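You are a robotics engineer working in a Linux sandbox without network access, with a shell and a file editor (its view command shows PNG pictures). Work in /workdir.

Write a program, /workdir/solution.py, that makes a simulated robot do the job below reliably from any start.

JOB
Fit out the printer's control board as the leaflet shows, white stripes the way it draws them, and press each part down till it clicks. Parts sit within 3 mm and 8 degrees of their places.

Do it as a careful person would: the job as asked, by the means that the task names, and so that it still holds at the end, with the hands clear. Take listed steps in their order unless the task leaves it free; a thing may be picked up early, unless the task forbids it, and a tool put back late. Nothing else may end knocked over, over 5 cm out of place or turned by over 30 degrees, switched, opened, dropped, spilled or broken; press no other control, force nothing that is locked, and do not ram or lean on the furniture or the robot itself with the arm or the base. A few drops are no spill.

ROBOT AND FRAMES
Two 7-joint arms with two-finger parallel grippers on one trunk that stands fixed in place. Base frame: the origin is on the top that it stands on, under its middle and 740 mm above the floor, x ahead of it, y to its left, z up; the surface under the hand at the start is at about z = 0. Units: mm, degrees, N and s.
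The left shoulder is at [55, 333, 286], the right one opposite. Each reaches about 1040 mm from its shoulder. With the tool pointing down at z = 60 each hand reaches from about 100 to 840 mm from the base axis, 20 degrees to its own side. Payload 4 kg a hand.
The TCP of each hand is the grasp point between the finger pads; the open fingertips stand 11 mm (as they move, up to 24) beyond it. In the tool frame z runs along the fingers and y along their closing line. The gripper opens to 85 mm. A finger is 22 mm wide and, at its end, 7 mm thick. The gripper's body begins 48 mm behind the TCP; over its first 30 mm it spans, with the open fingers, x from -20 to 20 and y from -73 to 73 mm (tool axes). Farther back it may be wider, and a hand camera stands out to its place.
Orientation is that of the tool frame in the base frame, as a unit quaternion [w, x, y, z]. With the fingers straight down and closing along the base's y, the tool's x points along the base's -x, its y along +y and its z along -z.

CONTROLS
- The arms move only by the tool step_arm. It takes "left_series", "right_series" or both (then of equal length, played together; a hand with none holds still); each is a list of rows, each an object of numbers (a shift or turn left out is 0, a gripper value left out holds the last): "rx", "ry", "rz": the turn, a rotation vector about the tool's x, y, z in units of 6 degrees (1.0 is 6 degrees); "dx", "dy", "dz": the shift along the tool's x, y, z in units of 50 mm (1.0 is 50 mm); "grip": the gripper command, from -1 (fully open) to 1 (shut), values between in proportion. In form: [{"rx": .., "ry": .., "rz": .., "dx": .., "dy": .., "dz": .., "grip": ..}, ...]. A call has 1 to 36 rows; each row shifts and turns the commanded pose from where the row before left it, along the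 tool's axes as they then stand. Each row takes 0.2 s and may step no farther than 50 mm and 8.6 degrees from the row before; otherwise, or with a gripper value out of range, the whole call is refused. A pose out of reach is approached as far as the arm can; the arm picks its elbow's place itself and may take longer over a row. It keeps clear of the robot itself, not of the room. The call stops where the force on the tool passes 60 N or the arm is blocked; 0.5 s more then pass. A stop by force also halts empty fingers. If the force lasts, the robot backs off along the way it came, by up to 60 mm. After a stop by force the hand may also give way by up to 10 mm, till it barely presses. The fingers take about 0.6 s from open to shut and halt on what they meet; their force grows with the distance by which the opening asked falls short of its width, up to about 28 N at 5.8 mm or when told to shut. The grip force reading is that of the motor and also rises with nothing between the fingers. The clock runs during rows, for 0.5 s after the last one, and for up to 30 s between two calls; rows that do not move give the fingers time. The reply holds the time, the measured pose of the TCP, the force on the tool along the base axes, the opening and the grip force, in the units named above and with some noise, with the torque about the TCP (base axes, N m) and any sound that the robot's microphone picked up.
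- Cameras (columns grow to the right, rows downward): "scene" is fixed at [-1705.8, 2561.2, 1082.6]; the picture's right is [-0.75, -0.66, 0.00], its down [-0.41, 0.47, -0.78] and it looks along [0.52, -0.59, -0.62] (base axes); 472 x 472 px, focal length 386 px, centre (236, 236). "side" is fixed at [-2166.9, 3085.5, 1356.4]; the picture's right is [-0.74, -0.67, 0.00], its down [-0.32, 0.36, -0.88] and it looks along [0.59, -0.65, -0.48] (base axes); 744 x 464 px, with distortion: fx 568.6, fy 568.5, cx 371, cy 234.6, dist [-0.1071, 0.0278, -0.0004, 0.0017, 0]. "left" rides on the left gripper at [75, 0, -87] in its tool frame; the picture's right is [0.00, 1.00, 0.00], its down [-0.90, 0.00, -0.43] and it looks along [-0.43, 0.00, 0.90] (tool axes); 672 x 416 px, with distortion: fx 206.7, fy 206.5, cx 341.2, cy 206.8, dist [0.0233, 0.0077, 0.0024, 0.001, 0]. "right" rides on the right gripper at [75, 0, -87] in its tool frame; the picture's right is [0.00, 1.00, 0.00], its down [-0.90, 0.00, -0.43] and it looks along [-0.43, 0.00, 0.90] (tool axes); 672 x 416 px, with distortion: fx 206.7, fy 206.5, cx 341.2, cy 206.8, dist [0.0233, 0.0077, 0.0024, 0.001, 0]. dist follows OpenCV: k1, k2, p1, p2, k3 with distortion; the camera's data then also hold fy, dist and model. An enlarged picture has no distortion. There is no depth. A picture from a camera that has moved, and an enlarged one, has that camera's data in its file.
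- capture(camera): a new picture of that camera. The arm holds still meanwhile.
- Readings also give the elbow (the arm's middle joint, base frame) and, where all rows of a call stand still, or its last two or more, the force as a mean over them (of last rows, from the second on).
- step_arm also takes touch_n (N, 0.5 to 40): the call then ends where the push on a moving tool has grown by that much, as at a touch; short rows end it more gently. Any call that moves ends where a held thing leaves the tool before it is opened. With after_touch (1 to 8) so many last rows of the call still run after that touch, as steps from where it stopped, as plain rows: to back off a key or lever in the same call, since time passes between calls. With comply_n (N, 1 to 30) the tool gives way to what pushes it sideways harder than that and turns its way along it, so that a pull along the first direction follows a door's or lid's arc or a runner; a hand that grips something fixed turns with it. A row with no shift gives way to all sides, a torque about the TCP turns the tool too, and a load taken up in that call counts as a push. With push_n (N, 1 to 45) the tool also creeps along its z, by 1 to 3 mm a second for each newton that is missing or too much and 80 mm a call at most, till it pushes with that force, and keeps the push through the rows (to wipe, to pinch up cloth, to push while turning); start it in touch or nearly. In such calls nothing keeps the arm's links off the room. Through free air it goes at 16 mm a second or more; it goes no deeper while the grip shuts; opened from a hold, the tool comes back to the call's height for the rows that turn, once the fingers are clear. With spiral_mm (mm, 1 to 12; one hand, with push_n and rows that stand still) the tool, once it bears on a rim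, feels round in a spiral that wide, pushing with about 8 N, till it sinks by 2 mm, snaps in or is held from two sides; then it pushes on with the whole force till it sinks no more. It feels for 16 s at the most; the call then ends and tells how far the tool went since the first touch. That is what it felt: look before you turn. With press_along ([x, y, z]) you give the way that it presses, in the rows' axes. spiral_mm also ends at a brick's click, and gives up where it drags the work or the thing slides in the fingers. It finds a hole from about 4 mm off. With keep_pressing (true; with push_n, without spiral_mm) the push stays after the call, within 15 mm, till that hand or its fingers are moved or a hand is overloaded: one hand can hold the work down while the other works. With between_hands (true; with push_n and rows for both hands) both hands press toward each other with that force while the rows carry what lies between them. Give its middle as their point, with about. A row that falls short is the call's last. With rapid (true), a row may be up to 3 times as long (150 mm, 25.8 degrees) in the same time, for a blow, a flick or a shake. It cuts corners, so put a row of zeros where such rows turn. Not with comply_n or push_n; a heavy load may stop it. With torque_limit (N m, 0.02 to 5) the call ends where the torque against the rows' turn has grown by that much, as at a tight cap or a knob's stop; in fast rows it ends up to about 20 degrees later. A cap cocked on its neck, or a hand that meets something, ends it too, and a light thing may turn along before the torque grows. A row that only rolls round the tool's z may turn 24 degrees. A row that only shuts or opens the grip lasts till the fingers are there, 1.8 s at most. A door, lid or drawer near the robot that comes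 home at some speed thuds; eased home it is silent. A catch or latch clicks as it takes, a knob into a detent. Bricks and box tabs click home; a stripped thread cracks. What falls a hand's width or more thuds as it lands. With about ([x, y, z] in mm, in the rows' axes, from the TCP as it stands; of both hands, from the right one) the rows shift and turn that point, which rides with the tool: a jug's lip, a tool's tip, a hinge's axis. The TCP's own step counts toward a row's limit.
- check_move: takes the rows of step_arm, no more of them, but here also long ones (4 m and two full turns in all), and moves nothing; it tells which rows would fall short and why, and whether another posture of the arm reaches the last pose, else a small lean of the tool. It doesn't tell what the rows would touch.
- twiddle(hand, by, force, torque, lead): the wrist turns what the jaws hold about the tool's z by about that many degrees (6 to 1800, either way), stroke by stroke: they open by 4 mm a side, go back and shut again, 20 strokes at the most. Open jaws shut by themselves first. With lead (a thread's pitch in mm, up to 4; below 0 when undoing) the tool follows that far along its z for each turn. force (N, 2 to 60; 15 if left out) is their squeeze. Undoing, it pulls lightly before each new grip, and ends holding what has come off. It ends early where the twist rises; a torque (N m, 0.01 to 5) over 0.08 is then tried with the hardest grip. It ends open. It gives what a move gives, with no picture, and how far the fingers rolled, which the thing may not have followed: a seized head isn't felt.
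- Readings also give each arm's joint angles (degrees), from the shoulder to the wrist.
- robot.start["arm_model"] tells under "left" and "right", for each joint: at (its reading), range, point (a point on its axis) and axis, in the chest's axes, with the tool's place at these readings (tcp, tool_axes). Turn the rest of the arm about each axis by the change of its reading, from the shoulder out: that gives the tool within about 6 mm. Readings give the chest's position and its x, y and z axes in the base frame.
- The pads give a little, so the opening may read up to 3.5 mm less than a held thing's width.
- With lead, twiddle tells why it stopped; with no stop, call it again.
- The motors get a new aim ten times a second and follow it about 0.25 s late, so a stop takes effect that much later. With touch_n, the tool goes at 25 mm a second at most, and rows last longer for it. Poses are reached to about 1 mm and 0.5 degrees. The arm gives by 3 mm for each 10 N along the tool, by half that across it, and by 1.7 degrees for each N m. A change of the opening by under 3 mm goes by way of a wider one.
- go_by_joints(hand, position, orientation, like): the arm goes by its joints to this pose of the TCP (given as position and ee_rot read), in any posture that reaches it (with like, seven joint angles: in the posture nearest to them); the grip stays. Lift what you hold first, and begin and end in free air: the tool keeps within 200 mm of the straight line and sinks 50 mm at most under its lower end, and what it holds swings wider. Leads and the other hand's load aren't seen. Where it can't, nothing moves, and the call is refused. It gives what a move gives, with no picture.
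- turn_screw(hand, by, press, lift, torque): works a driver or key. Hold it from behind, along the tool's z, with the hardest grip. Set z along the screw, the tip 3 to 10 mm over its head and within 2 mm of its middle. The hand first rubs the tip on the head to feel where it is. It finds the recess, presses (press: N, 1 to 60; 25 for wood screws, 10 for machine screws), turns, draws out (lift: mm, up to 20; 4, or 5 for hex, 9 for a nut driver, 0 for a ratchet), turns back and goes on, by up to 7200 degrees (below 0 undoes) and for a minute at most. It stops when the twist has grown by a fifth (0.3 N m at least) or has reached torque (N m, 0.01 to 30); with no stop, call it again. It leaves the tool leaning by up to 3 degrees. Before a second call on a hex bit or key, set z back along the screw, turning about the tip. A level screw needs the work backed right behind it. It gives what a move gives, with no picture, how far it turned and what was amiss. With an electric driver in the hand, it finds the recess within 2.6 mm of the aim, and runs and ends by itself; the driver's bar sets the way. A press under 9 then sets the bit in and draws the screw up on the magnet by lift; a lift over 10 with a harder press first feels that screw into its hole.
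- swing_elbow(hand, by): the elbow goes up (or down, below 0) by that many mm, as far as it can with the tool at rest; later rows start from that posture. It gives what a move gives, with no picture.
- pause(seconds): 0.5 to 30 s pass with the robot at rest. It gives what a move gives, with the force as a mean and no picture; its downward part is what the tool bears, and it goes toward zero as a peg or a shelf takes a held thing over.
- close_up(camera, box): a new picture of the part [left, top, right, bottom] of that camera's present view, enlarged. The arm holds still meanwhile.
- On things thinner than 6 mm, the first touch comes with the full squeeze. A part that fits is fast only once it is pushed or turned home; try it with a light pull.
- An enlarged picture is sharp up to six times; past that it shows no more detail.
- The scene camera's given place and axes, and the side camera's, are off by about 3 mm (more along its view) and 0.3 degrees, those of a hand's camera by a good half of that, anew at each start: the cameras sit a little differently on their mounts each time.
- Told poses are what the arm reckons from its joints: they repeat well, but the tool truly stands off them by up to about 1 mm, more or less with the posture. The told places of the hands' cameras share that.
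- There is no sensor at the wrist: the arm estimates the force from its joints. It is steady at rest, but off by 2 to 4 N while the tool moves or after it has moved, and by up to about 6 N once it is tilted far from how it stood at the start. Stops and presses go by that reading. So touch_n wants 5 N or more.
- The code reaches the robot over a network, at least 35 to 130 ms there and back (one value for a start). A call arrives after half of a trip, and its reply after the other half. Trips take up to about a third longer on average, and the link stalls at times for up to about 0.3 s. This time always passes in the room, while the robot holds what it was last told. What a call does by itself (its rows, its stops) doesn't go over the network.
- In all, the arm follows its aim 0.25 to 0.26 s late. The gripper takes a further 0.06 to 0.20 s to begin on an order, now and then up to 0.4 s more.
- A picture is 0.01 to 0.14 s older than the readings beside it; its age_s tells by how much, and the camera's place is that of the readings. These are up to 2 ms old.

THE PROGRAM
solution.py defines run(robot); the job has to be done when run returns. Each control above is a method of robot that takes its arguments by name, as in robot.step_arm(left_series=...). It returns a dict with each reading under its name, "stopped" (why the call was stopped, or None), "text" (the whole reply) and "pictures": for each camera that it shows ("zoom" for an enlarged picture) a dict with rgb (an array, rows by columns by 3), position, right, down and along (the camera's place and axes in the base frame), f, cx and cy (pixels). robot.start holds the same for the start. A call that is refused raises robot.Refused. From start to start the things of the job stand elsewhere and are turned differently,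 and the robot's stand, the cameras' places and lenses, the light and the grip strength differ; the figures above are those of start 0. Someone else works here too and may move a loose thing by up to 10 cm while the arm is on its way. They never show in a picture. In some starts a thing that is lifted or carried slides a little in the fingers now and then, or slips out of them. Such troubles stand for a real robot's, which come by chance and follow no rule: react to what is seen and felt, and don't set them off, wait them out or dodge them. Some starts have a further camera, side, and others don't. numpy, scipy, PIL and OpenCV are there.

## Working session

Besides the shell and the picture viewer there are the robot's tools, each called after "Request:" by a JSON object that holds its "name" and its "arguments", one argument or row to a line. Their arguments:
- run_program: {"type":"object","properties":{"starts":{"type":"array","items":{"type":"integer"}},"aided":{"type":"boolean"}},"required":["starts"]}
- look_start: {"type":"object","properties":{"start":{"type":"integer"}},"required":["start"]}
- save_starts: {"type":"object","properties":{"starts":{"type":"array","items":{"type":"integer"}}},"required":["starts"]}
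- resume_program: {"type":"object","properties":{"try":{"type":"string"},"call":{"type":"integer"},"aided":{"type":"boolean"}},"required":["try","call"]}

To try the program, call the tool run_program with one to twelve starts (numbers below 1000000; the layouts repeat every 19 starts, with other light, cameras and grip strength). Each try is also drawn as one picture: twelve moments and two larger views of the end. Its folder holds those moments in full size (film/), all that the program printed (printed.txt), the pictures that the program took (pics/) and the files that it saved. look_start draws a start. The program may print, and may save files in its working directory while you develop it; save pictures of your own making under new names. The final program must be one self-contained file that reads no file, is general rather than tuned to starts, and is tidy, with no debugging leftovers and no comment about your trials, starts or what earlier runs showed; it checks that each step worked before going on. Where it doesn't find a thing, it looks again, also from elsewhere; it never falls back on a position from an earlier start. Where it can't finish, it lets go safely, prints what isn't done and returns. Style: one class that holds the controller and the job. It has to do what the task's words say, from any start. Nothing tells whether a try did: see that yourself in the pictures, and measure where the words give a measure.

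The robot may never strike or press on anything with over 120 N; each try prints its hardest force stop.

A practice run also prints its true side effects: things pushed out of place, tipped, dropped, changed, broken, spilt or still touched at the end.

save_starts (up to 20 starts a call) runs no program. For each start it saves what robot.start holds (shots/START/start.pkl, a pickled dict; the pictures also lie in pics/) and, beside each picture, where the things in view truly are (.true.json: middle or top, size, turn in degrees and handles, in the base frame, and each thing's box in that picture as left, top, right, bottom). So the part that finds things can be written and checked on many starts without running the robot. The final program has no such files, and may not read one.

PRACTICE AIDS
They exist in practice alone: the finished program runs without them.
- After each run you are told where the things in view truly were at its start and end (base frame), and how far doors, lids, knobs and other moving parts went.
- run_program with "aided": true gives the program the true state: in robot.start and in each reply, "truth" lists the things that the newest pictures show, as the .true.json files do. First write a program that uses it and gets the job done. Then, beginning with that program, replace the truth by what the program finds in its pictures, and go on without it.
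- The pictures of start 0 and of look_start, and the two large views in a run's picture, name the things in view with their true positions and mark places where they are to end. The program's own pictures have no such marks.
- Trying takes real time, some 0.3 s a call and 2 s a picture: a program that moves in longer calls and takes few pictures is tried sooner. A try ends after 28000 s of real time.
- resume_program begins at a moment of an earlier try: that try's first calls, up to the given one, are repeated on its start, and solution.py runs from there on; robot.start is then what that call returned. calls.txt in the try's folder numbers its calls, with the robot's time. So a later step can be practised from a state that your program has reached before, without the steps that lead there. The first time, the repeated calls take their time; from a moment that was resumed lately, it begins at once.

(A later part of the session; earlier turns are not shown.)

```bash
cd /workdir; cat src/f_match.py src/m_motion.py src/n_sight.py
```

```text
# ------------------------------------------------------------------ telling a part and its pose

PATCH, SPINS = 32, 36


def templates(shape):
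    """How a model looks from all round: the axes of each look in its frame, and a mask for each paint."""
    heights = np.linspace(-1, 1, 242)[1:-1]
    around = np.arange(len(heights)) * math.pi * (3 - math.sqrt(5))
    level = np.sqrt(1 - heights ** 2)
    axes = np.array([aligning(Z, along) for along in np.column_stack([level * np.cos(around), level * np.sin(around), heights])])
    cell = np.linalg.norm(shape.size) / (PATCH - 3)
    line = (np.arange(PATCH) - (PATCH - 1) / 2) * cell
    grid = np.stack([*np.meshgrid(line, line), np.full((PATCH, PATCH), -100)], -1).reshape(-1, 3)
    labels = []
    for look in axes:
        distance, which, _ = cast(shape, shape.middle + grid @ look.T, np.tile(look[:, 2], (len(grid), 1)))
        labels.append(np.where(np.isfinite(distance), np.array(shape.paints)[which], ''))
    return Record(axes=axes, cell=cell, masks={paint: (np.array(labels) == paint).astype(np.float32) for paint in set(shape.paints)})


def evidence(painted, usual):
    """How much more each pixel speaks for a paint than for the background, from -1 to 1.

    usual is how well the background explains each pixel, and NaN where nothing can be told.
    """
    return np.nan_to_num(np.log((painted + 0.1) / (usual + 0.1)) / math.log(11))


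def likely_poses(view, point, kind, colour, count):
    """The poses near a point at which a part best explains a view, each with the area (mm2) that speaks for it."""
    looks, room = kind.templates, 6
    axes = aligning(view.pose[:3, 2], point - view.pose[:3, 3]) @ view.pose[:3, :3]
    side = PATCH + 2 * room
    line = (np.arange(3 * side) - (3 * side - 1) / 2) * looks.cell / 2
    pixels = project(view, point + np.stack(np.meshgrid(line, line), -1) @ axes[:, :2].T)
    tones, usual = sample(view.tones, pixels), np.where(inside(view, pixels), sample(view.usual, pixels), np.nan)
    scores = 0.0
    for paint, masks in looks.masks.items():
        image = cv2.blur(evidence(share(tones, paint_of(paint, colour)), usual).astype(np.float32), (3, 3))
        spun = []
        for spin in range(SPINS):
            linear = 2 * turn(Z, 360 * spin / SPINS)[:2, :2]
            matrix = np.column_stack([linear, (3 * side - 1) / 2 - linear.sum(1) * (side - 1) / 2])
            spun.append(cv2.warpAffine(image, matrix, (side, side), flags=cv2.INTER_LINEAR | cv2.WARP_INVERSE_MAP))
        windows = np.lib.stride_tricks.sliding_window_view(np.array(spun), (PATCH, PATCH), (1, 2))
        scores = scores + windows.reshape(-1, PATCH * PATCH) @ masks.T
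    scores = scores.reshape(SPINS, -1, len(looks.axes)) * looks.cell ** 2
    shifts, scores = scores.argmax(1).ravel(), scores.max(1).ravel()
    spins = np.array([axes @ turn(Z, 360 * spin / SPINS) for spin in range(SPINS)])
    rotations = (spins[:, None] @ looks.axes.transpose(0, 2, 1)).reshape(-1, 3, 3)
    ranks, found = scores + 0.05 * abs(scores.max()) * (abs(rotations[:, 2]).max(1) > 0.985), []
    while len(found) < count:
        best = ranks.argmax()
        row, column = divmod(shifts[best], 2 * room + 1)
        middle = point + spins[best // len(looks.axes)] @ (column - room, row - room, 0) * looks.cell
        found.append((pose(middle - rotations[best] @ kind.looks.middle, rotations[best]), scores[best]))
        for same in kind.turns:
            ranks[np.einsum('nij,ij->n', rotations, rotations[best] @ same[:3, :3]) > 2.75] = -np.inf
    return found


def paint_match(view, shape, frame, colour, unexplained=0.0):
    """How well a view bears out a model at a pose: by its paints (-1 to 1), and by the shades of its faces (0 to 1).

    unexplained is the area (mm2) of the blob that the model should account for.
    """
    outline = project(view, carry(frame, shape.corners))
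    grid = np.stack(np.meshgrid(*np.linspace(outline.min(0), outline.max(0), 60).T), -1)
    rays = rays_through(view, grid).reshape(-1, 3) @ frame[:3, :3]
    distance, which, face = cast(shape, carry(inverse(frame), view.pose[:3, 3]), rays)
    tones, usual = sample(view.tones, grid).reshape(-1, 3), sample(view.usual, grid).ravel()
    seen = np.isfinite(distance + usual) & inside(view, grid).ravel()
    if seen.sum() < 20:
        return 0.0, 0.0
    tones, usual, which, face = tones[seen], usual[seen], which[seen], face[seen]
    paints, index = np.unique(shape.paints, return_inverse=True)
    speaking = sum(evidence(share(tones[index[which] == k], paint_of(paint, colour)), usual[index[which] == k]).sum()
                   for k, paint in enumerate(paints))
    cell = np.ptp(outline, axis=0).prod() * (pixel_size(view, carry(frame, shape.middle)) / 59) ** 2
    possible = max(evidence(1.0, usual).sum(), unexplained / cell, 0.3 * len(usual))
    tops = np.unique(shape.high[:, 2], return_inverse=True)[1]
    groups = np.unique((tops[which] * len(paints) + index[which]) * 6 + face, return_inverse=True)[1]
    shades = np.log(tones[:, 2] + 0.1)
    means = np.bincount(groups, shades) / np.bincount(groups)
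    return max(-1.0, speaking / possible), means[groups].var() / (shades.var() + 0.003)


def blob_near(view, point):
    """The pixels of what the background doesn't explain at a point, thin lines left out."""
    pixel = pixel_size(view, point)
    disc = cv2.getStructuringElement(cv2.MORPH_ELLIPSE, (int(2.2 / pixel) | 1,) * 2)
    mask = cv2.morphologyEx(((view.usual < 0.5) & view.ground).astype(np.uint8), cv2.MORPH_OPEN, disc)
    patches = ndimage.label(cv2.morphologyEx(mask, cv2.MORPH_CLOSE, disc))[0]
    rows, columns = np.nonzero(patches)
    nearness = np.exp(-np.square((np.column_stack([columns, rows]) - project(view, point)) * pixel / 12).sum(1))
    weights = np.bincount(patches[rows, columns], nearness, minlength=1) * pixel ** 2
    return (patches == weights.argmax()) & (weights.max() > 3)


def laid_flat(kind, frame):
    """The nearest pose at which a face of a part's body is level."""
    up = abs(frame[2, :3]).argmax()
    rotation = aligning(frame[:3, up] * np.sign(frame[2, up]), Z) @ frame[:3, :3]
    return pose(carry(frame, kind.body.middle) - rotation @ kind.body.middle, rotation)


def look_alikes(kind, frame):
    """The poses at which a part's body has about the same outline as at this one."""
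    body, rotations = kind.body, []
    for other in Rotation.create_group('O').as_matrix():
        fresh = not any(np.allclose(other, known @ same[:3, :3]) for known in rotations for same in kind.turns)
        if fresh and np.allclose(abs(other) @ body.size, body.size, rtol=0.2):
            rotations.append(other)
    return [frame @ pose(body.middle - rotation @ body.middle, rotation) for rotation in rotations]

# ------------------------------------------------------------------ the controller and the job

HANDS = ('left', 'right')
OTHER = {'left': 'right', 'right': 'left'}
SIDE = {'left': 1, 'right': -1}
WIDE_OPEN = 85.0
MOST_LEAN = 68.0
HOVER = 45.0
SURVEY_STATIONS = {'left': ((720, 90), (380, 90), (700, -90), (400, -90)),
                   'right': ((-380, -90), (-60, -90), (-420, 90), (-100, 90))}
SURVEY_SHIFTS = ((390, 0), (340, 60), (420, -50))
HAND_MARGINS = {'pad': 0.0, 'finger': 2.0, 'hand': 6.0}


def fixture(boxes, margin, frame=None):
    return Record(shape=model(boxes or [box('', 1, 1, -2, -1)]), frame=pose() if frame is None else frame, margin=margin)


class BoardFitter:
    """Finds the parts, brings each into a hold that suits its place, and presses it home."""

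    def __init__(self, robot):
        self.robot = robot
        self.state = robot.start
        self.arms = {hand: read_arm(robot.start, hand) for hand in HANDS}
        self.aim = {hand: self.tool(hand) for hand in HANDS}
        self.lens = {hand: self.view_from(robot.start['pictures'][hand]) for hand in HANDS}
        self.mount = {hand: inverse(self.tool(hand)) @ self.lens[hand].pose for hand in HANDS}
        self.mount_error = {hand: pose() for hand in HANDS}
        self.held = {hand: None for hand in HANDS}
        self.random = np.random.default_rng(0)
        self.board = None
        self.parts = [Record(name=f'{colour} {name}', colour=colour, kind=KINDS[name], kind_name=name, step=step,
                             seat=pose(seat), frame=None, sure=True, fitted=False, turned=pose())
                      for step, entries in enumerate(STEPS) for colour, name, seat in entries]
        for one in KINDS.values():
            one.grasps, one.templates = grasps(one.body), templates(one.looks)
        self.anchors, self.trays, self.no_parts, self.surveys = {}, [], [], 0
        self.ground = np.ones((len(PLAN_Y), len(PLAN_X)), bool)
        self.bare = self.blobs = self.places = self.lost_at = self.working = None
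        self.fixtures = {
            'bench': fixture([box('', 3000, 3000, -50, 0)], 0.0),
            'columns': fixture([box('', 90, 90, 0, 335, *arm.shoulder[:2]) for arm in self.arms.values()], 10.0),
            'mast': fixture([box('', 110, 110, 0, 900, 0)], 10.0),
            'beyond': fixture([box('', 3000, 400, 0, 2000, 0, y) for y in (PLAN_Y[0] - 180, PLAN_Y[-1] + 200)]
                              + [box('', 400, 3000, 0, 2000, -450)], 0.0),
            'unseen': fixture([box('', 900, 3000, 0, 110, 550), box('', 500, 3000, 0, 280, 800)], 10.0)}

    # -------------------------------------------------------------- readings

    def tool(self, hand):
        w, x, y, z = self.state[hand + '_ee_rot']
        return pose(self.state[hand + '_position'], Rotation.from_quat((x, y, z, w)).as_matrix())

    def joints(self, hand):
        return np.array(self.state[hand + '_joint angles'], float)

    def gap(self, hand):
        return self.state[hand + '_finger_gap']

    def force(self, hand):
        return np.array(self.state[hand + '_contact_force'], float)

    @staticmethod
    def view_from(picture):
        axes = Rotation.from_matrix(np.transpose([picture['right'], picture['down'], picture['along']])).as_matrix()
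        return Record(rgb=np.asarray(picture['rgb'], np.float32), pose=pose(picture['position'], axes),
                      fx=picture['f'], fy=picture.get('fy', picture['f']),
                      cx=picture['cx'] - 0.5, cy=picture['cy'] - 0.5, dist=picture.get('dist'))

    def camera(self, hand, tool):
        """The whole view that a hand's camera has at a tool pose."""
        return Record(**{**vars(self.lens[hand]), 'pose': tool @ self.mount_error[hand] @ self.mount[hand]})

    def zoom(self, hand, window):
        """An enlarged picture of a part of the camera's view."""
        reply = self.robot.close_up(camera=hand, box=[int(round(edge)) for edge in window])
        view = self.view_from(reply['pictures']['zoom'])
        view.tool = pose(self.state[hand + '_position'], view.pose[:3, :3] @ self.mount[hand][:3, :3].T)
        view.hand, view.gap = hand, self.gap(hand)
        view.pose = view.tool @ self.mount_error[hand] @ self.mount[hand]
        return view

    def look_at(self, hand, points):
        """The largest picture that holds all of these points."""
        camera = self.camera(hand, self.tool(hand))
        size = np.array(camera.rgb.shape[1::-1], float)
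        pixels = project(camera, points)
        half = size / 2 * np.clip((np.ptp(pixels, axis=0) / size).max(), 1 / 6, 1)
        centre = np.clip((pixels.min(0) + pixels.max(0)) / 2, half, size - half)
        return self.zoom(hand, [*(centre - half), *(centre + half)])

    # -------------------------------------------------------------- keeping clear

    def links(self, hand, angles):
        _, elbows, wrists = arm_places(self.arms[hand], angles)
        return together([rods(elbows, wrists, 42, 10), rods(0.6 * self.arms[hand].shoulder + 0.4 * elbows, elbows, 45, 10)])

    def arm_bodies(self, hand, angles, gap):
        return together([self.hand_bodies(arm_places(self.arms[hand], angles)[0], gap), self.links(hand, angles)])

    @staticmethod
    def hand_bodies(tools, gap, play=0.0):
        shape = hand_model(gap, play)
        return solids(shape, tools, [HAND_MARGINS[paint] for paint in shape.paints])

    def scenery(self):
        """The trays and the board, each with its pose."""
        return self.trays + ([] if self.board is None else [(BOARD, self.board)])

    def obstacles(self, without=(), idle=None):
        """All that stands in the way, but for some parts; with idle, also that arm as it stands."""
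        groups = [solids(thing.shape, thing.frame, thing.margin) for thing in self.fixtures.values()]
        groups += [solids(shape, frame, 0.3) for shape, frame in self.scenery()]
        for part in self.parts:
            if part.frame is not None and part not in without:
                groups.append(solids(part.kind.solid, part.frame, 0.5 if part.fitted else 1.5))
        if idle:
            *arm, margins = self.arm_bodies(idle, self.joints(idle), self.gap(idle))
            groups.append((*arm, margins + 25))
        return together(groups)

    def route_room(self, hand, route, obstacles):
        """The least room along a route of postures, allowing for tight spots at its two ends."""
        angles = np.vstack([np.linspace(a, b, 2 + int(abs(b - a) @ (1, 1, 0.7, 0.7, 0.4, 0.5, 0.2) / 1.5))
                            for a, b in zip(route, route[1:])])
        bodies = self.arm_bodies(hand, angles, self.gap(hand))
        if self.held[hand]:
            part, hold = self.held[hand]
            bodies = together([bodies, solids(part.kind.solid, arm_places(self.arms[hand], angles)[0] @ hold, 2.0)])
        room = clearance(bodies, obstacles, 14.0)
        ramp = np.arange(len(room))
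        wanted = np.minimum(12.0, np.minimum(room[0] - 1.5 + 0.7 * ramp, room[-1] - 1.5 + 0.7 * ramp[::-1]))
        return (room - wanted).min()

    def find_route(self, hand, goal):
        """Postures that lead clear of everything from the present one to goal, or None."""
        arm, start = self.arms[hand], self.joints(hand)
        obstacles = self.obstacles(idle=OTHER[hand])
        if self.route_room(hand, [start, goal], obstacles) >= 0:
            return [start, goal]

        def eased(angles, lift, pull):
            tool = arm_places(arm, angles)[0][0]
            inward = unit((arm.shoulder - tool[:3, 3]) * (1, 1, 0))
            options, awkward = postures(arm, shifted(tool, lift * Z + pull * inward))
            distance = np.where(np.isfinite(awkward[0]), abs(options[0] - angles).max(1), np.inf)
            return options[0, distance.argmin()] if distance.min() < 70 else angles

        routes = []
        for lift, pull in itertools.product((30, 70, 140, 220, 320), (0, 70, 150, -70)):
            first, middle, last = (eased(angles, lift, pull) for angles in (start, (start + goal) / 2, goal))
            up, down = eased(start, lift, 0), eased(goal, lift, 0)
            routes += [[start, middle, goal], [start, first, goal], [start, last, goal], [start, first, last, goal],
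                       [start, first, middle, last, goal], [start, up, middle, down, goal]]
        for _ in range(60):
            middle = (start + goal) / 2 + self.random.normal(size=7) * (25, 20, 10, 20, 30, 30, 60)
            middle = np.clip(middle, arm.limits[:, 0] + 10, arm.limits[:, 1] - 10)
            routes.append([start, eased(start, 80, 0), middle, eased(goal, 80, 0), goal])
        routes.sort(key=lambda route: abs(np.diff(route, axis=0)[:, :4]).sum() + 15 * len(route))
        return next((route for route in routes if self.route_room(hand, route, obstacles) >= 0), None)

    def hops(self, hand, start, goal):
        """Cuts a joint move into pieces over which the tool keeps near its straight line."""
        places = arm_places(self.arms[hand], np.linspace(start, goal, 17))[0][:, :3, 3]
        stray = np.linalg.norm(places - np.linspace(places[0], places[-1], 17), axis=1).max()
        if stray < 120 and places[:, 2].min() > min(places[0, 2], places[-1, 2]) - 25:
            return [goal]
        return self.hops(hand, start, (start + goal) / 2) + self.hops(hand, (start + goal) / 2, goal)

    # -------------------------------------------------------------- moving

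    def travel(self, hand, target):
        """Takes the tool through free air to a pose, in a good posture. Tells whether it got there."""
        arm = self.arms[hand]
        options, awkward = postures(arm, target)
        cost = awkward[0] + abs(options[0] - self.joints(hand)).max(1) / 120
        cost[clearance(self.arm_bodies(hand, options[0], self.gap(hand)), self.obstacles(idle=OTHER[hand])) < -1] = np.inf
        for choice in np.argsort(cost)[:min(3, np.isfinite(cost).sum())]:
            route = self.find_route(hand, options[0, choice])
            if route is None:
                continue
            stops = [stop for a, b in zip(route, route[1:]) if abs(b - a).max() > 1 for stop in self.hops(hand, a, b)]
            tools = [arm_places(arm, stop)[0][0] for stop in stops[:-1]] + [target]
            try:
                return all(self.go_warily(hand, tool, stop) for tool, stop in zip(tools, stops or [route[-1]]))
            except self.robot.Refused:
                continue
        return False

    def go(self, hand, target, like):
        x, y, z, w = Rotation.from_matrix(target[:3, :3]).as_quat().tolist()
        self.state = self.robot.go_by_joints(hand=hand, position=target[:3, 3].tolist(), orientation=[w, x, y, z],
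                                             like=like.tolist())
        return self.arrived(hand, target)

    def go_warily(self, hand, target, like):
        """Goes by joints; where the hand meets something, it goes back and keeps off that place from then on."""
        before, posture = self.tool(hand), self.joints(hand)
        if self.go(hand, target, like):
            return True
        if 'force' in str(self.state['stopped']) or 'blocked' in str(self.state['stopped']):
            place = self.tool(hand)
            self.go(hand, before, posture)
            if apart(place, before)[0] > 60:
                self.fixtures[f'met {len(self.fixtures)}'] = fixture(hand_model(self.gap(hand)).boxes, 0.0, place)
        return False

    def arrived(self, hand, target):
        """Keeps track of the pose that the arm is aiming for, and tells whether the move ran through."""
        distance, turned = apart(target, self.tool(hand))
        through = not self.state['stopped'] and distance < 4 + 0.4 * np.linalg.norm(self.force(hand)) and turned < 4
        self.aim[hand] = target if through else self.tool(hand)
        return through

    def slide(self, hand, target, pace=20.0, **stops):
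        """Moves the tool straight to a pose, pace mm a row. Tells whether it got there."""
        start = self.aim[hand]
        distance, turned = apart(start, target)
        count = max(1, math.ceil(distance / pace), math.ceil(turned / 6))
        spin = start[:3, :3].T @ turn_between(start, target) / count
        rows = []
        for k in range(count):
            axes = start[:3, :3] @ Rotation.from_rotvec(k * spin, degrees=True).as_matrix()
            shift = axes.T @ (target[:3, 3] - start[:3, 3]) / count
            rows.append(dict(zip(('dx', 'dy', 'dz', 'rx', 'ry', 'rz'), [*(shift / 50).tolist(), *(spin / 6).tolist()])))
        for first in range(0, count, 36):
            self.state = self.robot.step_arm(**{hand + '_series': rows[first:first + 36]}, **stops)
            if self.state['stopped']:
                break
        return self.arrived(hand, target)

    def set_gap(self, hand, gap):
        grip = float(np.clip(1 - 2 * gap / WIDE_OPEN, -1, 1))
        self.state = self.robot.step_arm(**{hand + '_series': [{'grip': grip}]})

    def park(self, hand):
        """Takes an arm out to its own side, where the other has the bench to itself."""
        place = self.arms[hand].shoulder * (1, 1, 0) + (0, SIDE[hand] * 290, 330)
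        if np.linalg.norm(self.tool(hand)[:3, 3] - place) < 30:
            return
        targets = [pose(place, turn(Z, yaw) @ DOWN) for yaw in range(0, 360, 30)]
        options, awkward = postures(self.arms[hand], targets)
        cost = (awkward + abs(options - self.joints(hand)).sum(2) / 100).min(1)
        if not any(self.travel(hand, targets[k]) for k in np.argsort(cost)[:3]):
            raise RuntimeError(f'the {hand} arm found no way out of the work')

    def use(self, hand):
        """Makes way for a hand."""
        if self.working != hand:
            self.park(OTHER[hand])
            self.working = hand
    # -------------------------------------------------------------- looking

    def calibrate(self, hand):
        """Finds how the camera truly sits on its mount from where it sees the open finger pads."""
        half, tip, tool = 42.6, fingertip(85.2), self.tool(hand)
        edges = np.array([[(11, half + 1, tip - 2.1), (11, half + 6, tip - 2.1)], [(-6, half, tip), (6, half, tip)]]
                         + [[(11, half + y, tip - 7), (11, half + y, tip - 23)] for y in (2.15, 7.25)])
        pads = [edges * (1, side, 1) + (-0.87, 0, 0.35) for side in (-1, 1)]
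        self.mount_error[hand] = pose()
        views = [self.look_at(hand, carry(tool, pad.mean((0, 1)) + 22 * (CORNERS - 0.5))) for pad in pads]
        offset = np.zeros(3)
        for step in (0.8, 0.25, 0.06):
            offsets = offset + step * np.array(list(itertools.product(range(-7, 8), repeat=3)))
            support = sum(line_support(view, carry(view.tool, pad + offsets[:, None, None]), max(1, 5 * step)).sum(1)
                          for view, pad in zip(views, pads))
            offset = offsets[support.argmax()]
        self.mount_error[hand] = pose(-offset)
```

```bash
cd /workdir; cat src/o_survey.py src/p_plan.py; cat dev/t_lib.py dev/t3.py dev/od.py dev/o_plan.py dev/o_id.py dev/dv.py
```

```text
    def explain(self, view, without=()):
        """Adds to a view how well the known scene, but for some parts, explains each pixel."""
        view.tones = tones_of(view, self.anchors[view.hand])
        view.usual = share(view.tones, 'bench')
        for shape, frame in self.scenery():
            for paint in set(shape.paints):
                covered = silhouette(view, shape, frame, 1.5, np.array(shape.paints) == paint)
                view.usual = np.maximum(view.usual, covered * share(view.tones, paint))
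        view.occluders = [(finger_model(view.gap), view.tool)]
        view.occluders += [(self.fixtures[name].shape, pose()) for name in ('columns', 'mast')]
        view.occluders += [(part.kind.solid, part.frame) for part in self.parts if part.frame is not None and part not in without]
        for shape, frame in view.occluders:
            view.usual[silhouette(view, shape, frame, 1.0)] = np.nan
        view.ground = cv2.warpPerspective(self.ground.astype(np.uint8), plan_to_picture(view, 0), view.usual.shape[::-1]) > 0
        return view

    def tall_things(self):
        return [(thing.shape, thing.frame) for name, thing in self.fixtures.items() if name in ('columns', 'mast', 'tall')]

    def views_of(self, views, point, margin):
        """The views that show a point."""
        return [view for view in views if inside(view, project(view, point), margin)
                and not hidden(view, point[None], self.tall_things())[0]]

    def board_model(self):
        """The board with the parts fitted so far."""
        boxes = list(BOARD.boxes)
        for part in self.parts:
            for paint, low, high, radius in part.kind.looks.boxes if part.fitted else ():
                ends = carry(part.seat @ part.turned, [low, high])
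                if high[2] > 0:
                    boxes.append((paint_of(paint, part.colour), ends.min(0), ends.max(0), radius))
        return model(boxes)

    def place_board(self, frame):
        self.board = frame
        for part in self.parts:
            if part.fitted:
                part.frame = frame @ part.seat @ part.turned

    def find_flat(self, views, shape, colour=''):
        """The pose of a big thing that stands flat on the bench, or None."""
        found = [(1.0, None)]
        for frame, match in locate(views, shape, colour):
            frame, support = refine(self.views_of(views, frame[:3, 3], -100), shape, frame, (6, 6, 0.5, 0.2, 0.2, 4), (7, 5, 3, 2))
            found.append((match + support + 0.1 if support > 0.25 else 0, frame))
        return max(found, key=lambda one: one[0])[1]

    def overviews(self):
        """Pictures of the whole bench from above; each time from slightly other places."""
        views, (x, shift) = [], SURVEY_SHIFTS[self.surveys % len(SURVEY_SHIFTS)]
        self.surveys += 1
        for hand in (self.working, OTHER[self.working]) if self.anchors else HANDS[::-1]:
            self.use(hand)
            first = len(views)
            for y, yaw in SURVEY_STATIONS[hand]:
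                if self.travel(hand, pose((x, y + shift + 75 * np.sign(yaw), 430), turn(Z, yaw) @ DOWN)):
                    if hand not in self.anchors and len(views) == first:
                        self.calibrate(hand)
                    views += [self.zoom(hand, (left, top, left + 220, top + 136)) for left in (131, 331) for top in (0, 112)]
            self.anchors.setdefault(hand, anchor_colours(views[first:]))
        return views

    def read_bench(self, views):
        """Finds the board, the trays and all else that stands on the bench, and forgets parts that have gone."""
        for view in views:
            self.explain(view, self.parts)
        board = self.find_flat(views, self.board_model())
        if board is not None:
            self.place_board(board)
        self.trays = [(shape, frame) for shape in TRAYS for frame in [self.find_flat(views, shape)] if frame is not None]
        for part in self.parts:
            if part.kind_name == 'fan bridge' and not part.fitted:
                part.frame = self.find_flat(views, part.kind.looks, part.colour)
            elif part.frame is not None and not part.fitted:
                if max((paint_match(view, part.kind.looks, part.frame, part.colour)[0]
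                        for view in self.views_of(views, part.frame[:3, 3], 15)), default=0) < -0.1:
                    part.frame = None
        self.places = np.stack(np.meshgrid(PLAN_X, PLAN_Y, 6.0), -1)[:, :, 0]
        if self.board is not None:
            self.places[(abs(carry(inverse(self.board), self.places)[..., :2]) < (92, 64)).all(-1), 2] = PCB_TOP + 8
        heights = self.places[..., 2]
        strange, bare = np.full(heights.shape, np.nan), np.zeros(heights.shape)
        for view in views:
            self.explain(view)
            bare = np.fmax(bare, plan_of(view, share(view.tones, 'bench'), 0))
            for height in np.unique(heights):
                strange = np.where(heights == height, np.fmin(strange, plan_of(view, 1 - view.usual, height)), strange)
        top, wall = bench_outline(bare > 0.5)
        unknown = np.where(np.isnan(strange), (PLAN_X > 450) & (PLAN_Y < -400)[:, None], strange > 0.45) & top
        big = opened(ndimage.binary_fill_holes(ndimage.binary_closing(opened(unknown, 5), iterations=2)), 56)
        self.fixtures.pop('unseen', None)
        self.fixtures['wall'] = fixture([box('', 200, 4000, 0, 1200, 100, 1000)], 8.0, wall)
        self.fixtures['tall'] = fixture(boxes_over(big_heights(big, self.board)), 2.0)
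        self.ground = top & ~ndimage.binary_dilation(big)
        self.blobs = unknown & self.ground
        self.bare = self.ground & (ndimage.maximum_filter(bare, 3) > 0.5)
        self.mark_clutter()

    def mark_clutter(self):
        """Takes the known parts out of the plan of unexplained blobs, and keeps clear of the rest."""
        for part in self.parts:
            if part.frame is not None:
                near = abs(carry(inverse(part.frame), self.places[self.blobs]) - part.kind.solid.middle)
                self.blobs[self.blobs] = (near > part.kind.solid.size / 2 + 7).any(-1)
        clutter = opened(self.blobs, 5) & (self.places[..., 2] < PCB_TOP)
        heights = np.maximum.reduce([14 * clutter, 24 * opened(clutter, 12), 60 * opened(clutter, 28), 110 * opened(clutter, 44)])
        self.fixtures['clutter'] = fixture(boxes_over(heights), 0.5)

    def suspects(self):
        """The blobs that may be parts: the place of each, and how unlike a part it is."""
        density = cv2.GaussianBlur(self.blobs.astype(np.float32), (0, 0), 5 / CELL)
        patches = ndimage.label(self.blobs)[0]
        sizes, found = np.append(0, np.bincount(patches.ravel())[1:]) * CELL ** 2, []
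        while density.max() > 0.2:
            row, column = np.unravel_index(density.argmax(), density.shape)
            size = sizes[patches[max(0, row - 3):row + 4, max(0, column - 3):column + 4]].max()
            found.append(Record(point=self.places[row, column], doubt=(size > 1500) + 4 * max(0, 0.5 - density.max())))
            cv2.circle(density, (int(column), int(row)), int(22 / CELL), 0, -1)
        return found

    def survey(self):
        """Looks the bench over, and then closely at its blobs till every part is found."""
        self.read_bench(self.overviews())
        spots, last = self.suspects(), np.array([400, 1000, 0]) if self.lost_at is None else self.lost_at
        for _ in range(25):
            missing = [part for part in self.parts if part.frame is None]
            spots = [spot for spot in spots if self.blobs[np.linalg.norm(self.places - spot.point, axis=2) < 7].any()]
            if not missing or not spots:
                break
            spots.sort(key=lambda spot: np.linalg.norm(spot.point - last) + 1500 * spot.doubt
                       + 1500 * any(np.linalg.norm(spot.point - other) < 15 for other in self.no_parts))
            last = spots.pop(0).point
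            if self.examine(last, missing):
                self.mark_clutter()
            else:
                self.no_parts.append(last)

    # -------------------------------------------------------------- looking closely

    def go_and_see(self, point, eyes, distance):
        """Brings a hand's camera to where it sees a point well, and from another side than these eyes did."""
        axes = [turn(Z, yaw) @ DOWN @ turn(Y, lean) for yaw in range(0, 360, 30) for lean in (-12, 10, 30, 50)]
        tools = np.array([pose(point - rotation @ (10, 0, distance + more), rotation) for more in (0, 50) for rotation in axes])
        sights = (tools @ self.mount['left'])[:, :3, 3] - point
        costs = abs(np.degrees(np.arccos(unit(sights)[:, 2])) - 32) / 12 + np.linalg.norm(sights, axis=1) / 30
        for eye in eyes:
            costs += 6 * (unit(sights) @ unit(eye - point) > 0.8)
        for shape, frame in self.tall_things() + self.scenery() + [
                (part.kind.solid, part.frame) for part in self.parts if part.frame is not None]:
            costs += 3 * (cast(shape, carry(inverse(frame), point + 20 * unit(sights)), sights @ frame[:3, :3])[0] < 1)
        choices = []
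        for hand in HANDS:
            options, awkward = postures(self.arms[hand], tools)
            awkward += abs(options - self.joints(hand)).max(2) / 80
            best = options[np.arange(len(tools)), awkward.argmin(1)]
            room = clearance(self.arm_bodies(hand, best, self.gap(hand)), self.obstacles())
            choices += [(cost, hand, k) for k, cost in enumerate(costs + awkward.min(1) + 2 * (hand != self.working))
                        if room[k] > 5 and np.isfinite(cost)]
        for _, hand, k in sorted(choices)[:4]:
            self.use(hand)
            if self.travel(hand, tools[k]):
                return hand
        return None

    def settle(self, kind, frame, eye, span):
        """Slides a part's pose along the line of sight till it rests on what is under it."""
        ray = unit(carry(frame, kind.looks.middle) - eye)
        frames = np.array([shifted(frame, ray * step) for step in np.arange(-span, span, 0.2)])
        under = [solids(shape, place, 0.0) for shape, place in self.scenery() + [(self.fixtures['bench'].shape, pose())]]
        under += [solids(other.kind.solid, other.frame, 0.0) for other in self.parts if other.fitted]
        room = clearance(solids(kind.solid, frames, 0.0), together(under), 1.0)
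        sunk = np.argmax(np.append(room, -9) < -2)
        free = np.flatnonzero(room[:sunk] > 0)
        return frames[max(free.max(initial=0), sunk - 14)] if 0 < sunk < len(frames) else frame

    def identify(self, view, point, parts):
        """Which of some parts lies near a point in a view, and how: all answers, the best first."""
        eye, blob, pixel = view.pose[:3, 3], blob_near(view, point), pixel_size(view, point)
        if not blob.any():
            return []
        if blob.sum() * pixel ** 2 < 1.5 * max(np.sort(part.kind.looks.size)[1:].prod() for part in parts):
            ray = rays_through(view, ndimage.center_of_mass(blob)[::-1])
            point = eye + ray * (point[2] - eye[2]) / ray[2]
        unexplained = evidence(1.0, view.usual[blob]).sum() * pixel ** 2
        shown = {paint: (evidence(share(view.tones[blob], paint), view.usual[blob]) > 0.5).sum() * pixel ** 2
                 for paint in {'black', *(part.colour for part in self.parts)}}
        guesses, answers = [], []
        for name, kind in KINDS.items():
            rivals = sorted((part for part in self.parts if part.kind is kind and (part in parts or not part.sure)),
                            key=lambda part: -shown[part.colour])
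            if not any(part in parts for part in rivals):
                continue
            sure = all(shown[rivals[0].colour] > 2 * shown[other.colour] + 3 for other in rivals[1:])
            part = next(part for part in rivals if sure or part in parts)
            if shown[part.colour] + shown['black'] * ('black' in kind.looks.paints) > 15:
                guesses += [Record(part=part, frame=frame, merit=speaking, sure=sure)
                            for frame, speaking in likely_poses(view, point, kind, part.colour, 6)]

        cut_off = blob[[0, -1]].any() or blob[:, [0, -1]].any()

        def looks_right(guess, frame):
            return sum(paint_match(view, guess.part.kind.looks, frame, guess.part.colour, unexplained))

        def answer(guess, frame, reach, flat=False):
            kind = guess.part.kind
            freedom = (3, 3, 0.7, 0.3, 0.3, 8) if flat else (3, 3, 3, 8, 8, 8)
            frame, support = refine([view], kind.looks, self.settle(kind, frame, eye, 25), freedom,
                                    np.geomspace(reach, 0.4, 5), view.occluders + self.scenery())
            colours, shades = paint_match(view, kind.looks, frame, guess.part.colour, unexplained)
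            merit = (support + colours) / 2 - 0.06 * cut_off
            answers.append(Record(part=guess.part, frame=frame, sure=guess.sure, support=support, colours=colours, even=shades,
                                  merit=merit, rank=merit + 0.4 * shades + 0.03 * flat))
            answers.sort(key=lambda one: -one.rank)

        guesses.sort(key=lambda guess: -guess.merit)
        for guess in guesses[:8]:
            if guess.merit > 0.7 * guesses[0].merit:
                answer(guess, guess.frame, 2.5)
        for _ in range(3):
            if not answers or answers[0].merit < 0.45:
                break
            best, kind = answers[0], answers[0].part.kind
            for flat, frame in ((True, laid_flat(kind, best.frame)), (False, best.frame)):
                for other in sorted(look_alikes(kind, frame), key=lambda other: -looks_right(best, other))[:4 if flat else 2]:
                    answer(best, other, 1.5, flat)
            for axis in (X, -X, Y, -Y):
                middle = carry(best.frame, kind.body.middle)
                answer(best, pose(middle, turn(axis, 12)) @ shifted(best.frame, -middle), 1.5)
            if answers[0].rank < best.rank + 0.04:
                break
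        return answers

    def examine(self, point, parts):
        """Looks closely at a place, from several sides if need be. Tells whether one of some parts lies there."""
        eyes, size = [], max(70, min(1.5 * part.kind.looks.size.max() for part in parts))
        for attempt in range(3):
            hand = self.go_and_see(point, eyes, size + 20)
            if hand is None:
                return False
            view = self.explain(self.look_at(hand, point + size * (CORNERS - 0.5) * (1, 1, 0.3)), parts)
            eyes.append(view.pose[:3, 3])
            answers = self.identify(view, point, parts)
            if not answers or answers[0].merit < 0.45:
                return False
            best = answers[0]
            if best.merit > (0.72, 0.68, 0.64)[attempt] and (best.sure or attempt):
                if best.part not in parts:
                    twin = next(part for part in parts if part.kind is best.part.kind)
                    twin.frame, twin.sure = best.part.frame, False
                best.part.frame, best.part.sure = self.settle(best.part.kind, best.frame, eyes[-1], 5), best.sure
                return True
        return False
    # -------------------------------------------------------------- choosing a hold

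    @staticmethod
    def way_out(tools):
        """The direction in which open fingers come to and leave a part: between the vertical and their own."""
        closing = tools[..., :3, 1]
        return unit(unit(Z - closing[..., 2:] * closing) - tools[..., :3, 2])

    def backed_off(self, tools, distance):
        tools = tools.copy()
        tools[..., :3, 3] += distance * self.way_out(tools)
        return tools

    def finger_costs(self, tools, widths, obstacles, play):
        """For tool poses at a part, what their lean and lack of room cost; inf where the hand doesn't fit."""
        lean = np.degrees(np.arccos(np.clip(-tools[:, 2, 2], -1, 1)))
        costs = np.where(lean < MOST_LEAN, np.square(lean / 55), np.inf)
        for width, distance in itertools.product(np.unique(widths), (0, 8, 20, HOVER)):
            some = np.flatnonzero(np.isfinite(costs) & (widths == width))
            room = clearance(self.hand_bodies(self.backed_off(tools[some], distance), width, play), obstacles, 2.5)
            costs[some] += np.where(room < 0.4, np.inf, 0.2 * np.square(2.5 - room))
        return costs

    def arm_costs(self, hand, tools, obstacles):
        """For tool poses at a part, how awkward the arm is there and just above; inf where it can't be."""
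        costs = np.zeros(len(tools))
        for distance in (0, HOVER):
            options, awkward = postures(self.arms[hand], self.backed_off(tools, distance))
            best = options[np.arange(len(tools)), awkward.argmin(1)]
            room = clearance(self.links(hand, best), obstacles)
            costs = np.maximum(costs, np.where(room < 0, np.inf, awkward.min(1)))
        return costs

    def reach_costs(self, part, frame, play):
        """For each hand, the cost of each grasp of a part that stands at a pose."""
        ways, obstacles = part.kind.grasps, self.obstacles(without=[part])
        tools = frame @ ways.tools
        fingers = self.finger_costs(tools, ways.widths, obstacles, play)
        some = np.flatnonzero(np.isfinite(fingers))
        costs = {hand: fingers.copy() for hand in HANDS}
        for hand in HANDS if len(some) else ():
            costs[hand][some] += self.arm_costs(hand, tools[some], obstacles)
        return costs


import pickle,time,traceback
np.set_printoptions(precision=2,suppress=True,linewidth=170)
def tname(p): return {'blue processor module':'processor module','yellow relay':'bed relay','pale fan bridge':'fan bridge'}.get(p.name,p.name)
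class Dev(BoardFitter):
    def __init__(s,robot):
        s.L=open('log.txt','w'); s.t0=time.time(); s.out=[]; s.T={}; s.n=0
        super().__init__(robot); s.note(robot.start)
        for name in ('close_up','step_arm','go_by_joints','pause'): s.wrap(name)
    def wrap(s,name):
        fn=getattr(s.robot,name)
        def call(**k):
            s.n+=1
            try: r=fn(**k)
            except s.robot.Refused as e: s.log('   REFUSED',name,str(e)[:200]); raise
            s.note(r); heard=[l for l in r['text'].split('\n') if l.startswith('heard')]
            if heard or (r.get('stopped') and 'touch' not in str(r['stopped'])): s.log('   !',name,r.get('stopped'),heard)
            return r
        setattr(s.robot,name,call)
    def note(s,r):
        for t in r.get('truth',[]): s.T[t['name']]=t
    def log(s,*a): print('%d|%.0f|%.0f'%(s.n,s.state['time'],time.time()-s.t0),*a,file=s.L,flush=True)
    def st(s,hand,tag=''):
        r=s.state; s.log(tag,'p',s.tool(hand)[:3,3],'F',s.force(hand),'gap',s.gap(hand),r[hand+'_finger_force'],r['stopped'])
    def zoom(s,hand,window):
        v=super().zoom(hand,window); d=dict(vars(v)); d['rgb']=cv2.imencode('.png',v.rgb.astype(np.uint8))[1]; d['call']=s.n; s.out.append(d); v.rec=d; return v
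    def scene(s): return dict(board=s.board,trays=s.trays,fixtures=dict(s.fixtures),anchors=dict(s.anchors),ground=s.ground,frames=[p.frame for p in s.parts],fitted=[getattr(p,'turned',None) if p.fitted else None for p in s.parts])
    def save(s): pickle.dump(dict(views=s.out,truth=s.T,start={k:v for k,v in s.robot.start.items() if k!='pictures'},scene=s.scene(),bare=s.bare),open('data.pkl','wb'))
    def part(s,name): return next(p for p in s.parts if p.name==name)
    def desc(s,p,F):
        return '%s c%s up%s yaw%.0f'%(p.name,carry(F,p.kind.looks.middle).round(1),F[2,:3].round(2),math.degrees(math.atan2(F[1,0],F[0,0])))
    def identify(s,view,point,parts):
        A=super().identify(view,point,parts); view.rec.update(point=point,parts=[p.name for p in parts],scene=s.scene(),answers=[(a.part.name,a.frame,a.merit) for a in A])
        if not A: s.log('identify',point.round(),'nothing'); return A
        a=A[0]; o=next((b for b in A if b.part is not a.part),None); q=next((b for b in A if b.part is a.part and min(apart(a.frame@t,b.frame)[1] for t in a.part.kind.turns)>20),None)
        s.log('identify',view.hand,point.round(),s.desc(a.part,a.frame),'m %.2f s %.2f'%(a.merit,a.support),'| other',o and '%s %.2f'%(o.part.name,o.merit),'| alt',q and '%.2f'%q.merit); return A
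def run(robot):
    f=Dev(robot)
    try: body(f)
    except Exception: f.log(traceback.format_exc()); print('EXC')
    finally: f.save()
def body(f):
    for h in HANDS:
        p=f.tool(h)[:3,3]; f.slide(h,pose((min(p[0],420),p[1],360),DOWN),40)
    f.survey(); f.log('done')
exec(open('/workdir/dev/dv.py').read())
exec(open('/workdir/dev/truths.py').read())
def tname(p): return {'blue processor module':'processor module','yellow relay':'bed relay','pale fan bridge':'fan bridge'}.get(p.name,p.name)
class Fake: Refused=Exception
_F={}
def fitter(d):
    if 'f' not in _F:
        r=Fake(); r.start=load('/workdir/runs/010_start19/survey.pkl')['start']; _F['f']=BoardFitter(r)
    f=_F['f']; f.state=d['start']; f.bare=d.get('bare')
    if 'anchors' not in d['scene']: f.anchors={h:anchor_colours([unpack(r) for r in d['views'] if r['fx']<700 and r['hand']==h][:16]) for h in HANDS}
    return f
def setscene(f,s):
    f.board,f.trays,f.fixtures=s['board'],s['trays'],dict(s['fixtures']); f.anchors=s.get('anchors',f.anchors); f.ground=s.get('ground',f.ground)
    for p,F,t in zip(f.parts,s['frames'],s['fitted']): p.frame=F; p.fitted=t is not None; p.turned=t
def rd(run): return load(glob.glob(f'/workdir/runs/{run}*/data.pkl')[0])
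def bgr(v,g=1): return np.clip(v.rgb[...,::-1]*g,0,255).astype(np.uint8)
def compare(run):
    d=rd(run); f=fitter(d); setscene(f,d['scene']); T=TRUTHS[int(run.split('start')[1])%19][2]
    for p in f.parts:
        t=T[tname(p)]
        if p.frame is None: print(run,'MISSING',p.name,t['centre'],t['tilt']); continue
        e=carry(p.frame,p.kind.looks.middle)-t['centre']; tilt=angle(p.frame[:3,2],Z); yaw=(math.degrees(math.atan2(p.frame[1,0],p.frame[0,0]))-t['yaw']); sy=360/len(p.kind.turns); yaw=(yaw+sy/2)%sy-sy/2
        if np.linalg.norm(e)>3.5 or abs(tilt-t['tilt'])>5 or (t['tilt']<45 and abs(yaw)>4): print(run,p.name,t['centre'],'err',e.round(1),'tilt %.1f/%d yaw %.1f'%(tilt,t['tilt'],yaw))
exec(open('/workdir/dev/od.py').read())
def replay(run):
    d=rd(run); f=fitter(d); setscene(f,d['scene']); V=[unpack(r) for r in d['views'] if r['fx']<700 and r['tool'][2,3]>400][:32]
    for p in f.parts: p.frame=None; p.fitted=False
    f.fixtures.pop('tall'); f.board=None; f.trays=[]; f.read_bench(V); return d,f,V
def planpic(f):
    im=np.zeros((*f.blobs.shape,3),np.uint8); im[f.bare]=(30,40,60); im[f.blobs]=255; c=lambda p:(int((p[0]-PLAN_X[0])/CELL),int((p[1]-PLAN_Y[0])/CELL))
    for name,col in (('tall',(155,155,0)),):
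        s=f.fixtures[name].shape
        for lo,hi in zip(s.low,s.high): cv2.rectangle(im,c(lo),c(hi),(int(hi[2]*.7),200,0),1)
    for s in f.suspects(): cv2.circle(im,c(s.point),9,(0,255,0) if s.doubt<.3 else (255,0,0))
    return im.transpose(1,0,2)[::-1,::-1]
if __name__=='__main__':
    ims=[]
    for run in sys.argv[1:]:
        d,f,V=replay(run); T=TRUTHS[int(run.split('start')[1])%19][2]; S=f.suspects(); out=[]
        for p in f.parts[:-1]:
            s=min(S,key=lambda s:np.linalg.norm(s.point[:2]-T[tname(p)]['centre'][:2])); e=np.linalg.norm(s.point[:2]-T[tname(p)]['centre'][:2])
            if e>9 or s.doubt>.1: out.append('%s e%.0f d%.1f'%(p.name,e,s.doubt))
        print(run,len(S),'clean',sum(s.doubt<.3 for s in S),out,flush=True); ims.append(planpic(f))
    show(np.vstack(ims[:3]))
exec(open('/workdir/dev/od.py').read())
ims=[]
for run in sys.argv[1:]:
    d=rd(run); f=fitter(d); T=TRUTHS[int(run.split('start')[1])%19][2]
    for r in d['views']:
        if 'answers' not in r: continue
        v=unpack(r); setscene(f,r['scene']); near=[p for p in f.parts if p.kind_name!='fan bridge' and np.linalg.norm(np.array(T[tname(p)]['centre'][:2])-r['point'][:2])<25]
        for p in f.parts:
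            if p.frame is not None and np.linalg.norm(p.frame[:2,3]-T[tname(p)]['centre'][:2])>20: p.frame=None
        P=[p for p in f.parts if p.kind_name!='fan bridge']
        for p in near: p.frame=None
        f.explain(v); t0=time.time(); A=f.identify(v,r['point'],P); dt=time.time()-t0
        if not A:
            if near: print(run,r['call'],'NOTHING',near[0].name)
            continue
        a=A[0]; p=a.part; t=T[tname(p)]; F=a.frame; G=f.settle(p.kind,F,v.pose[:3,3],5)
        e=carry(F,p.kind.looks.middle)-t['centre']; tilt=angle(F[:3,2],Z); sy=360/len(p.kind.turns); yaw=(math.degrees(math.atan2(F[1,0],F[0,0]))-t['yaw']+sy/2)%sy-sy/2
        q=next((b for b in A if b.part is not p or min(apart(F@k,b.frame)[1] for k in p.kind.turns)>20),None)
        bad='false' if not near else 'WRONG' if p not in near else 'POSE' if np.linalg.norm(e)>3.5 or abs(tilt-t['tilt'])>5 or (t['tilt']<45 and abs(yaw)>4) else 'ok'
        if bad=='false' and a.merit<.5: continue
        if bad!='ok' or a.merit<.78 or not a.sure or (q and q.rank>a.rank-.04):
            print(run[-7:],r['call'],bad,p.name,'sure' if a.sure else '??','m %.2f s %.2f c %.2f e %.2f alt %.2f'%(a.merit,a.support,a.colours,a.even,a.rank-q.rank if q else 9),*(('e',e.round(1),'%.1f'%(G-F)[2,3],'tilt %.0f/%d yaw %.0f'%(tilt,t['tilt'],yaw)) if near else ()),'%.1fs'%dt,flush=True)
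        if near and (bad!='ok' or a.merit<.75): ims.append(draw(v,[(p.kind.looks,F)],size=240,gain=1.1)); cv2.putText(ims[-1],run[-2:]+' %d'%r['call'],(4,14),0,.5,(255,255,255))
if ims: mont(ims[:18],'pics/m.png',6,1)
import sys,pickle,glob,time; sys.path.insert(0,'/workdir/dev')
from mont import mont
open('/tmp/all.py','w').write(''.join(open(_f).read() for _f in sorted(glob.glob('/workdir/src/[a-z]_*.py')))); exec(compile(open('/tmp/all.py').read(),'/tmp/all.py','exec'))
np.set_printoptions(precision=2,suppress=True,linewidth=170)
def load(f): return pickle.load(open(f,'rb'))
def mkview(p):
    R=Rotation.from_matrix(np.array([p['right'],p['down'],p['along']]).T).as_matrix()
    return Record(rgb=p['rgb'].astype(np.float32),pose=pose(p['position'],R),fx=p['f'],fy=p.get('fy',p['f']),cx=p['cx']-.5,cy=p['cy']-.5,dist=p.get('dist'))
def draw(view,items,occ=(),size=None,pad=25,gain=1.3):
    im=np.clip(view.rgb[:,:,::-1]*gain,0,255).astype(np.uint8); k=2
    im=cv2.resize(im,None,fx=k,fy=k,interpolation=cv2.INTER_CUBIC); Q=[]
    for shape,frame in items:
        e=visible_edges(view,shape,frame,occ); q=(project(view,carry(frame,e.points))+.5)*k-.5
        Q.append((project(view,carry(frame,shape.corners))+.5)*k)
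        for a in q: cv2.circle(im,(int(round(a[0])),int(round(a[1]))),1,(0,255,255),-1)
    if size:
        Q=np.vstack(Q); c=(Q.min(0)+Q.max(0))/2; h=(Q.max(0)-Q.min(0)).max()/2+pad; s=size/2/h
        im=cv2.warpAffine(cv2.GaussianBlur(im,(0,0),max(.3,.35/s)),np.array([[s,0,size/2-s*c[0]],[0,s,size/2-s*c[1]]]),(size,size),flags=cv2.INTER_LINEAR)
    return im
def unpack(d):
    v=Record(**d); v.rgb=cv2.imdecode(v.rgb,1).astype(np.float32); return v
def show(im,name='m',gain=1):
    cv2.imwrite(f'/workdir/pics/{name}.png',np.clip(im[...,::-1]*gain,0,255).astype(np.uint8))
```

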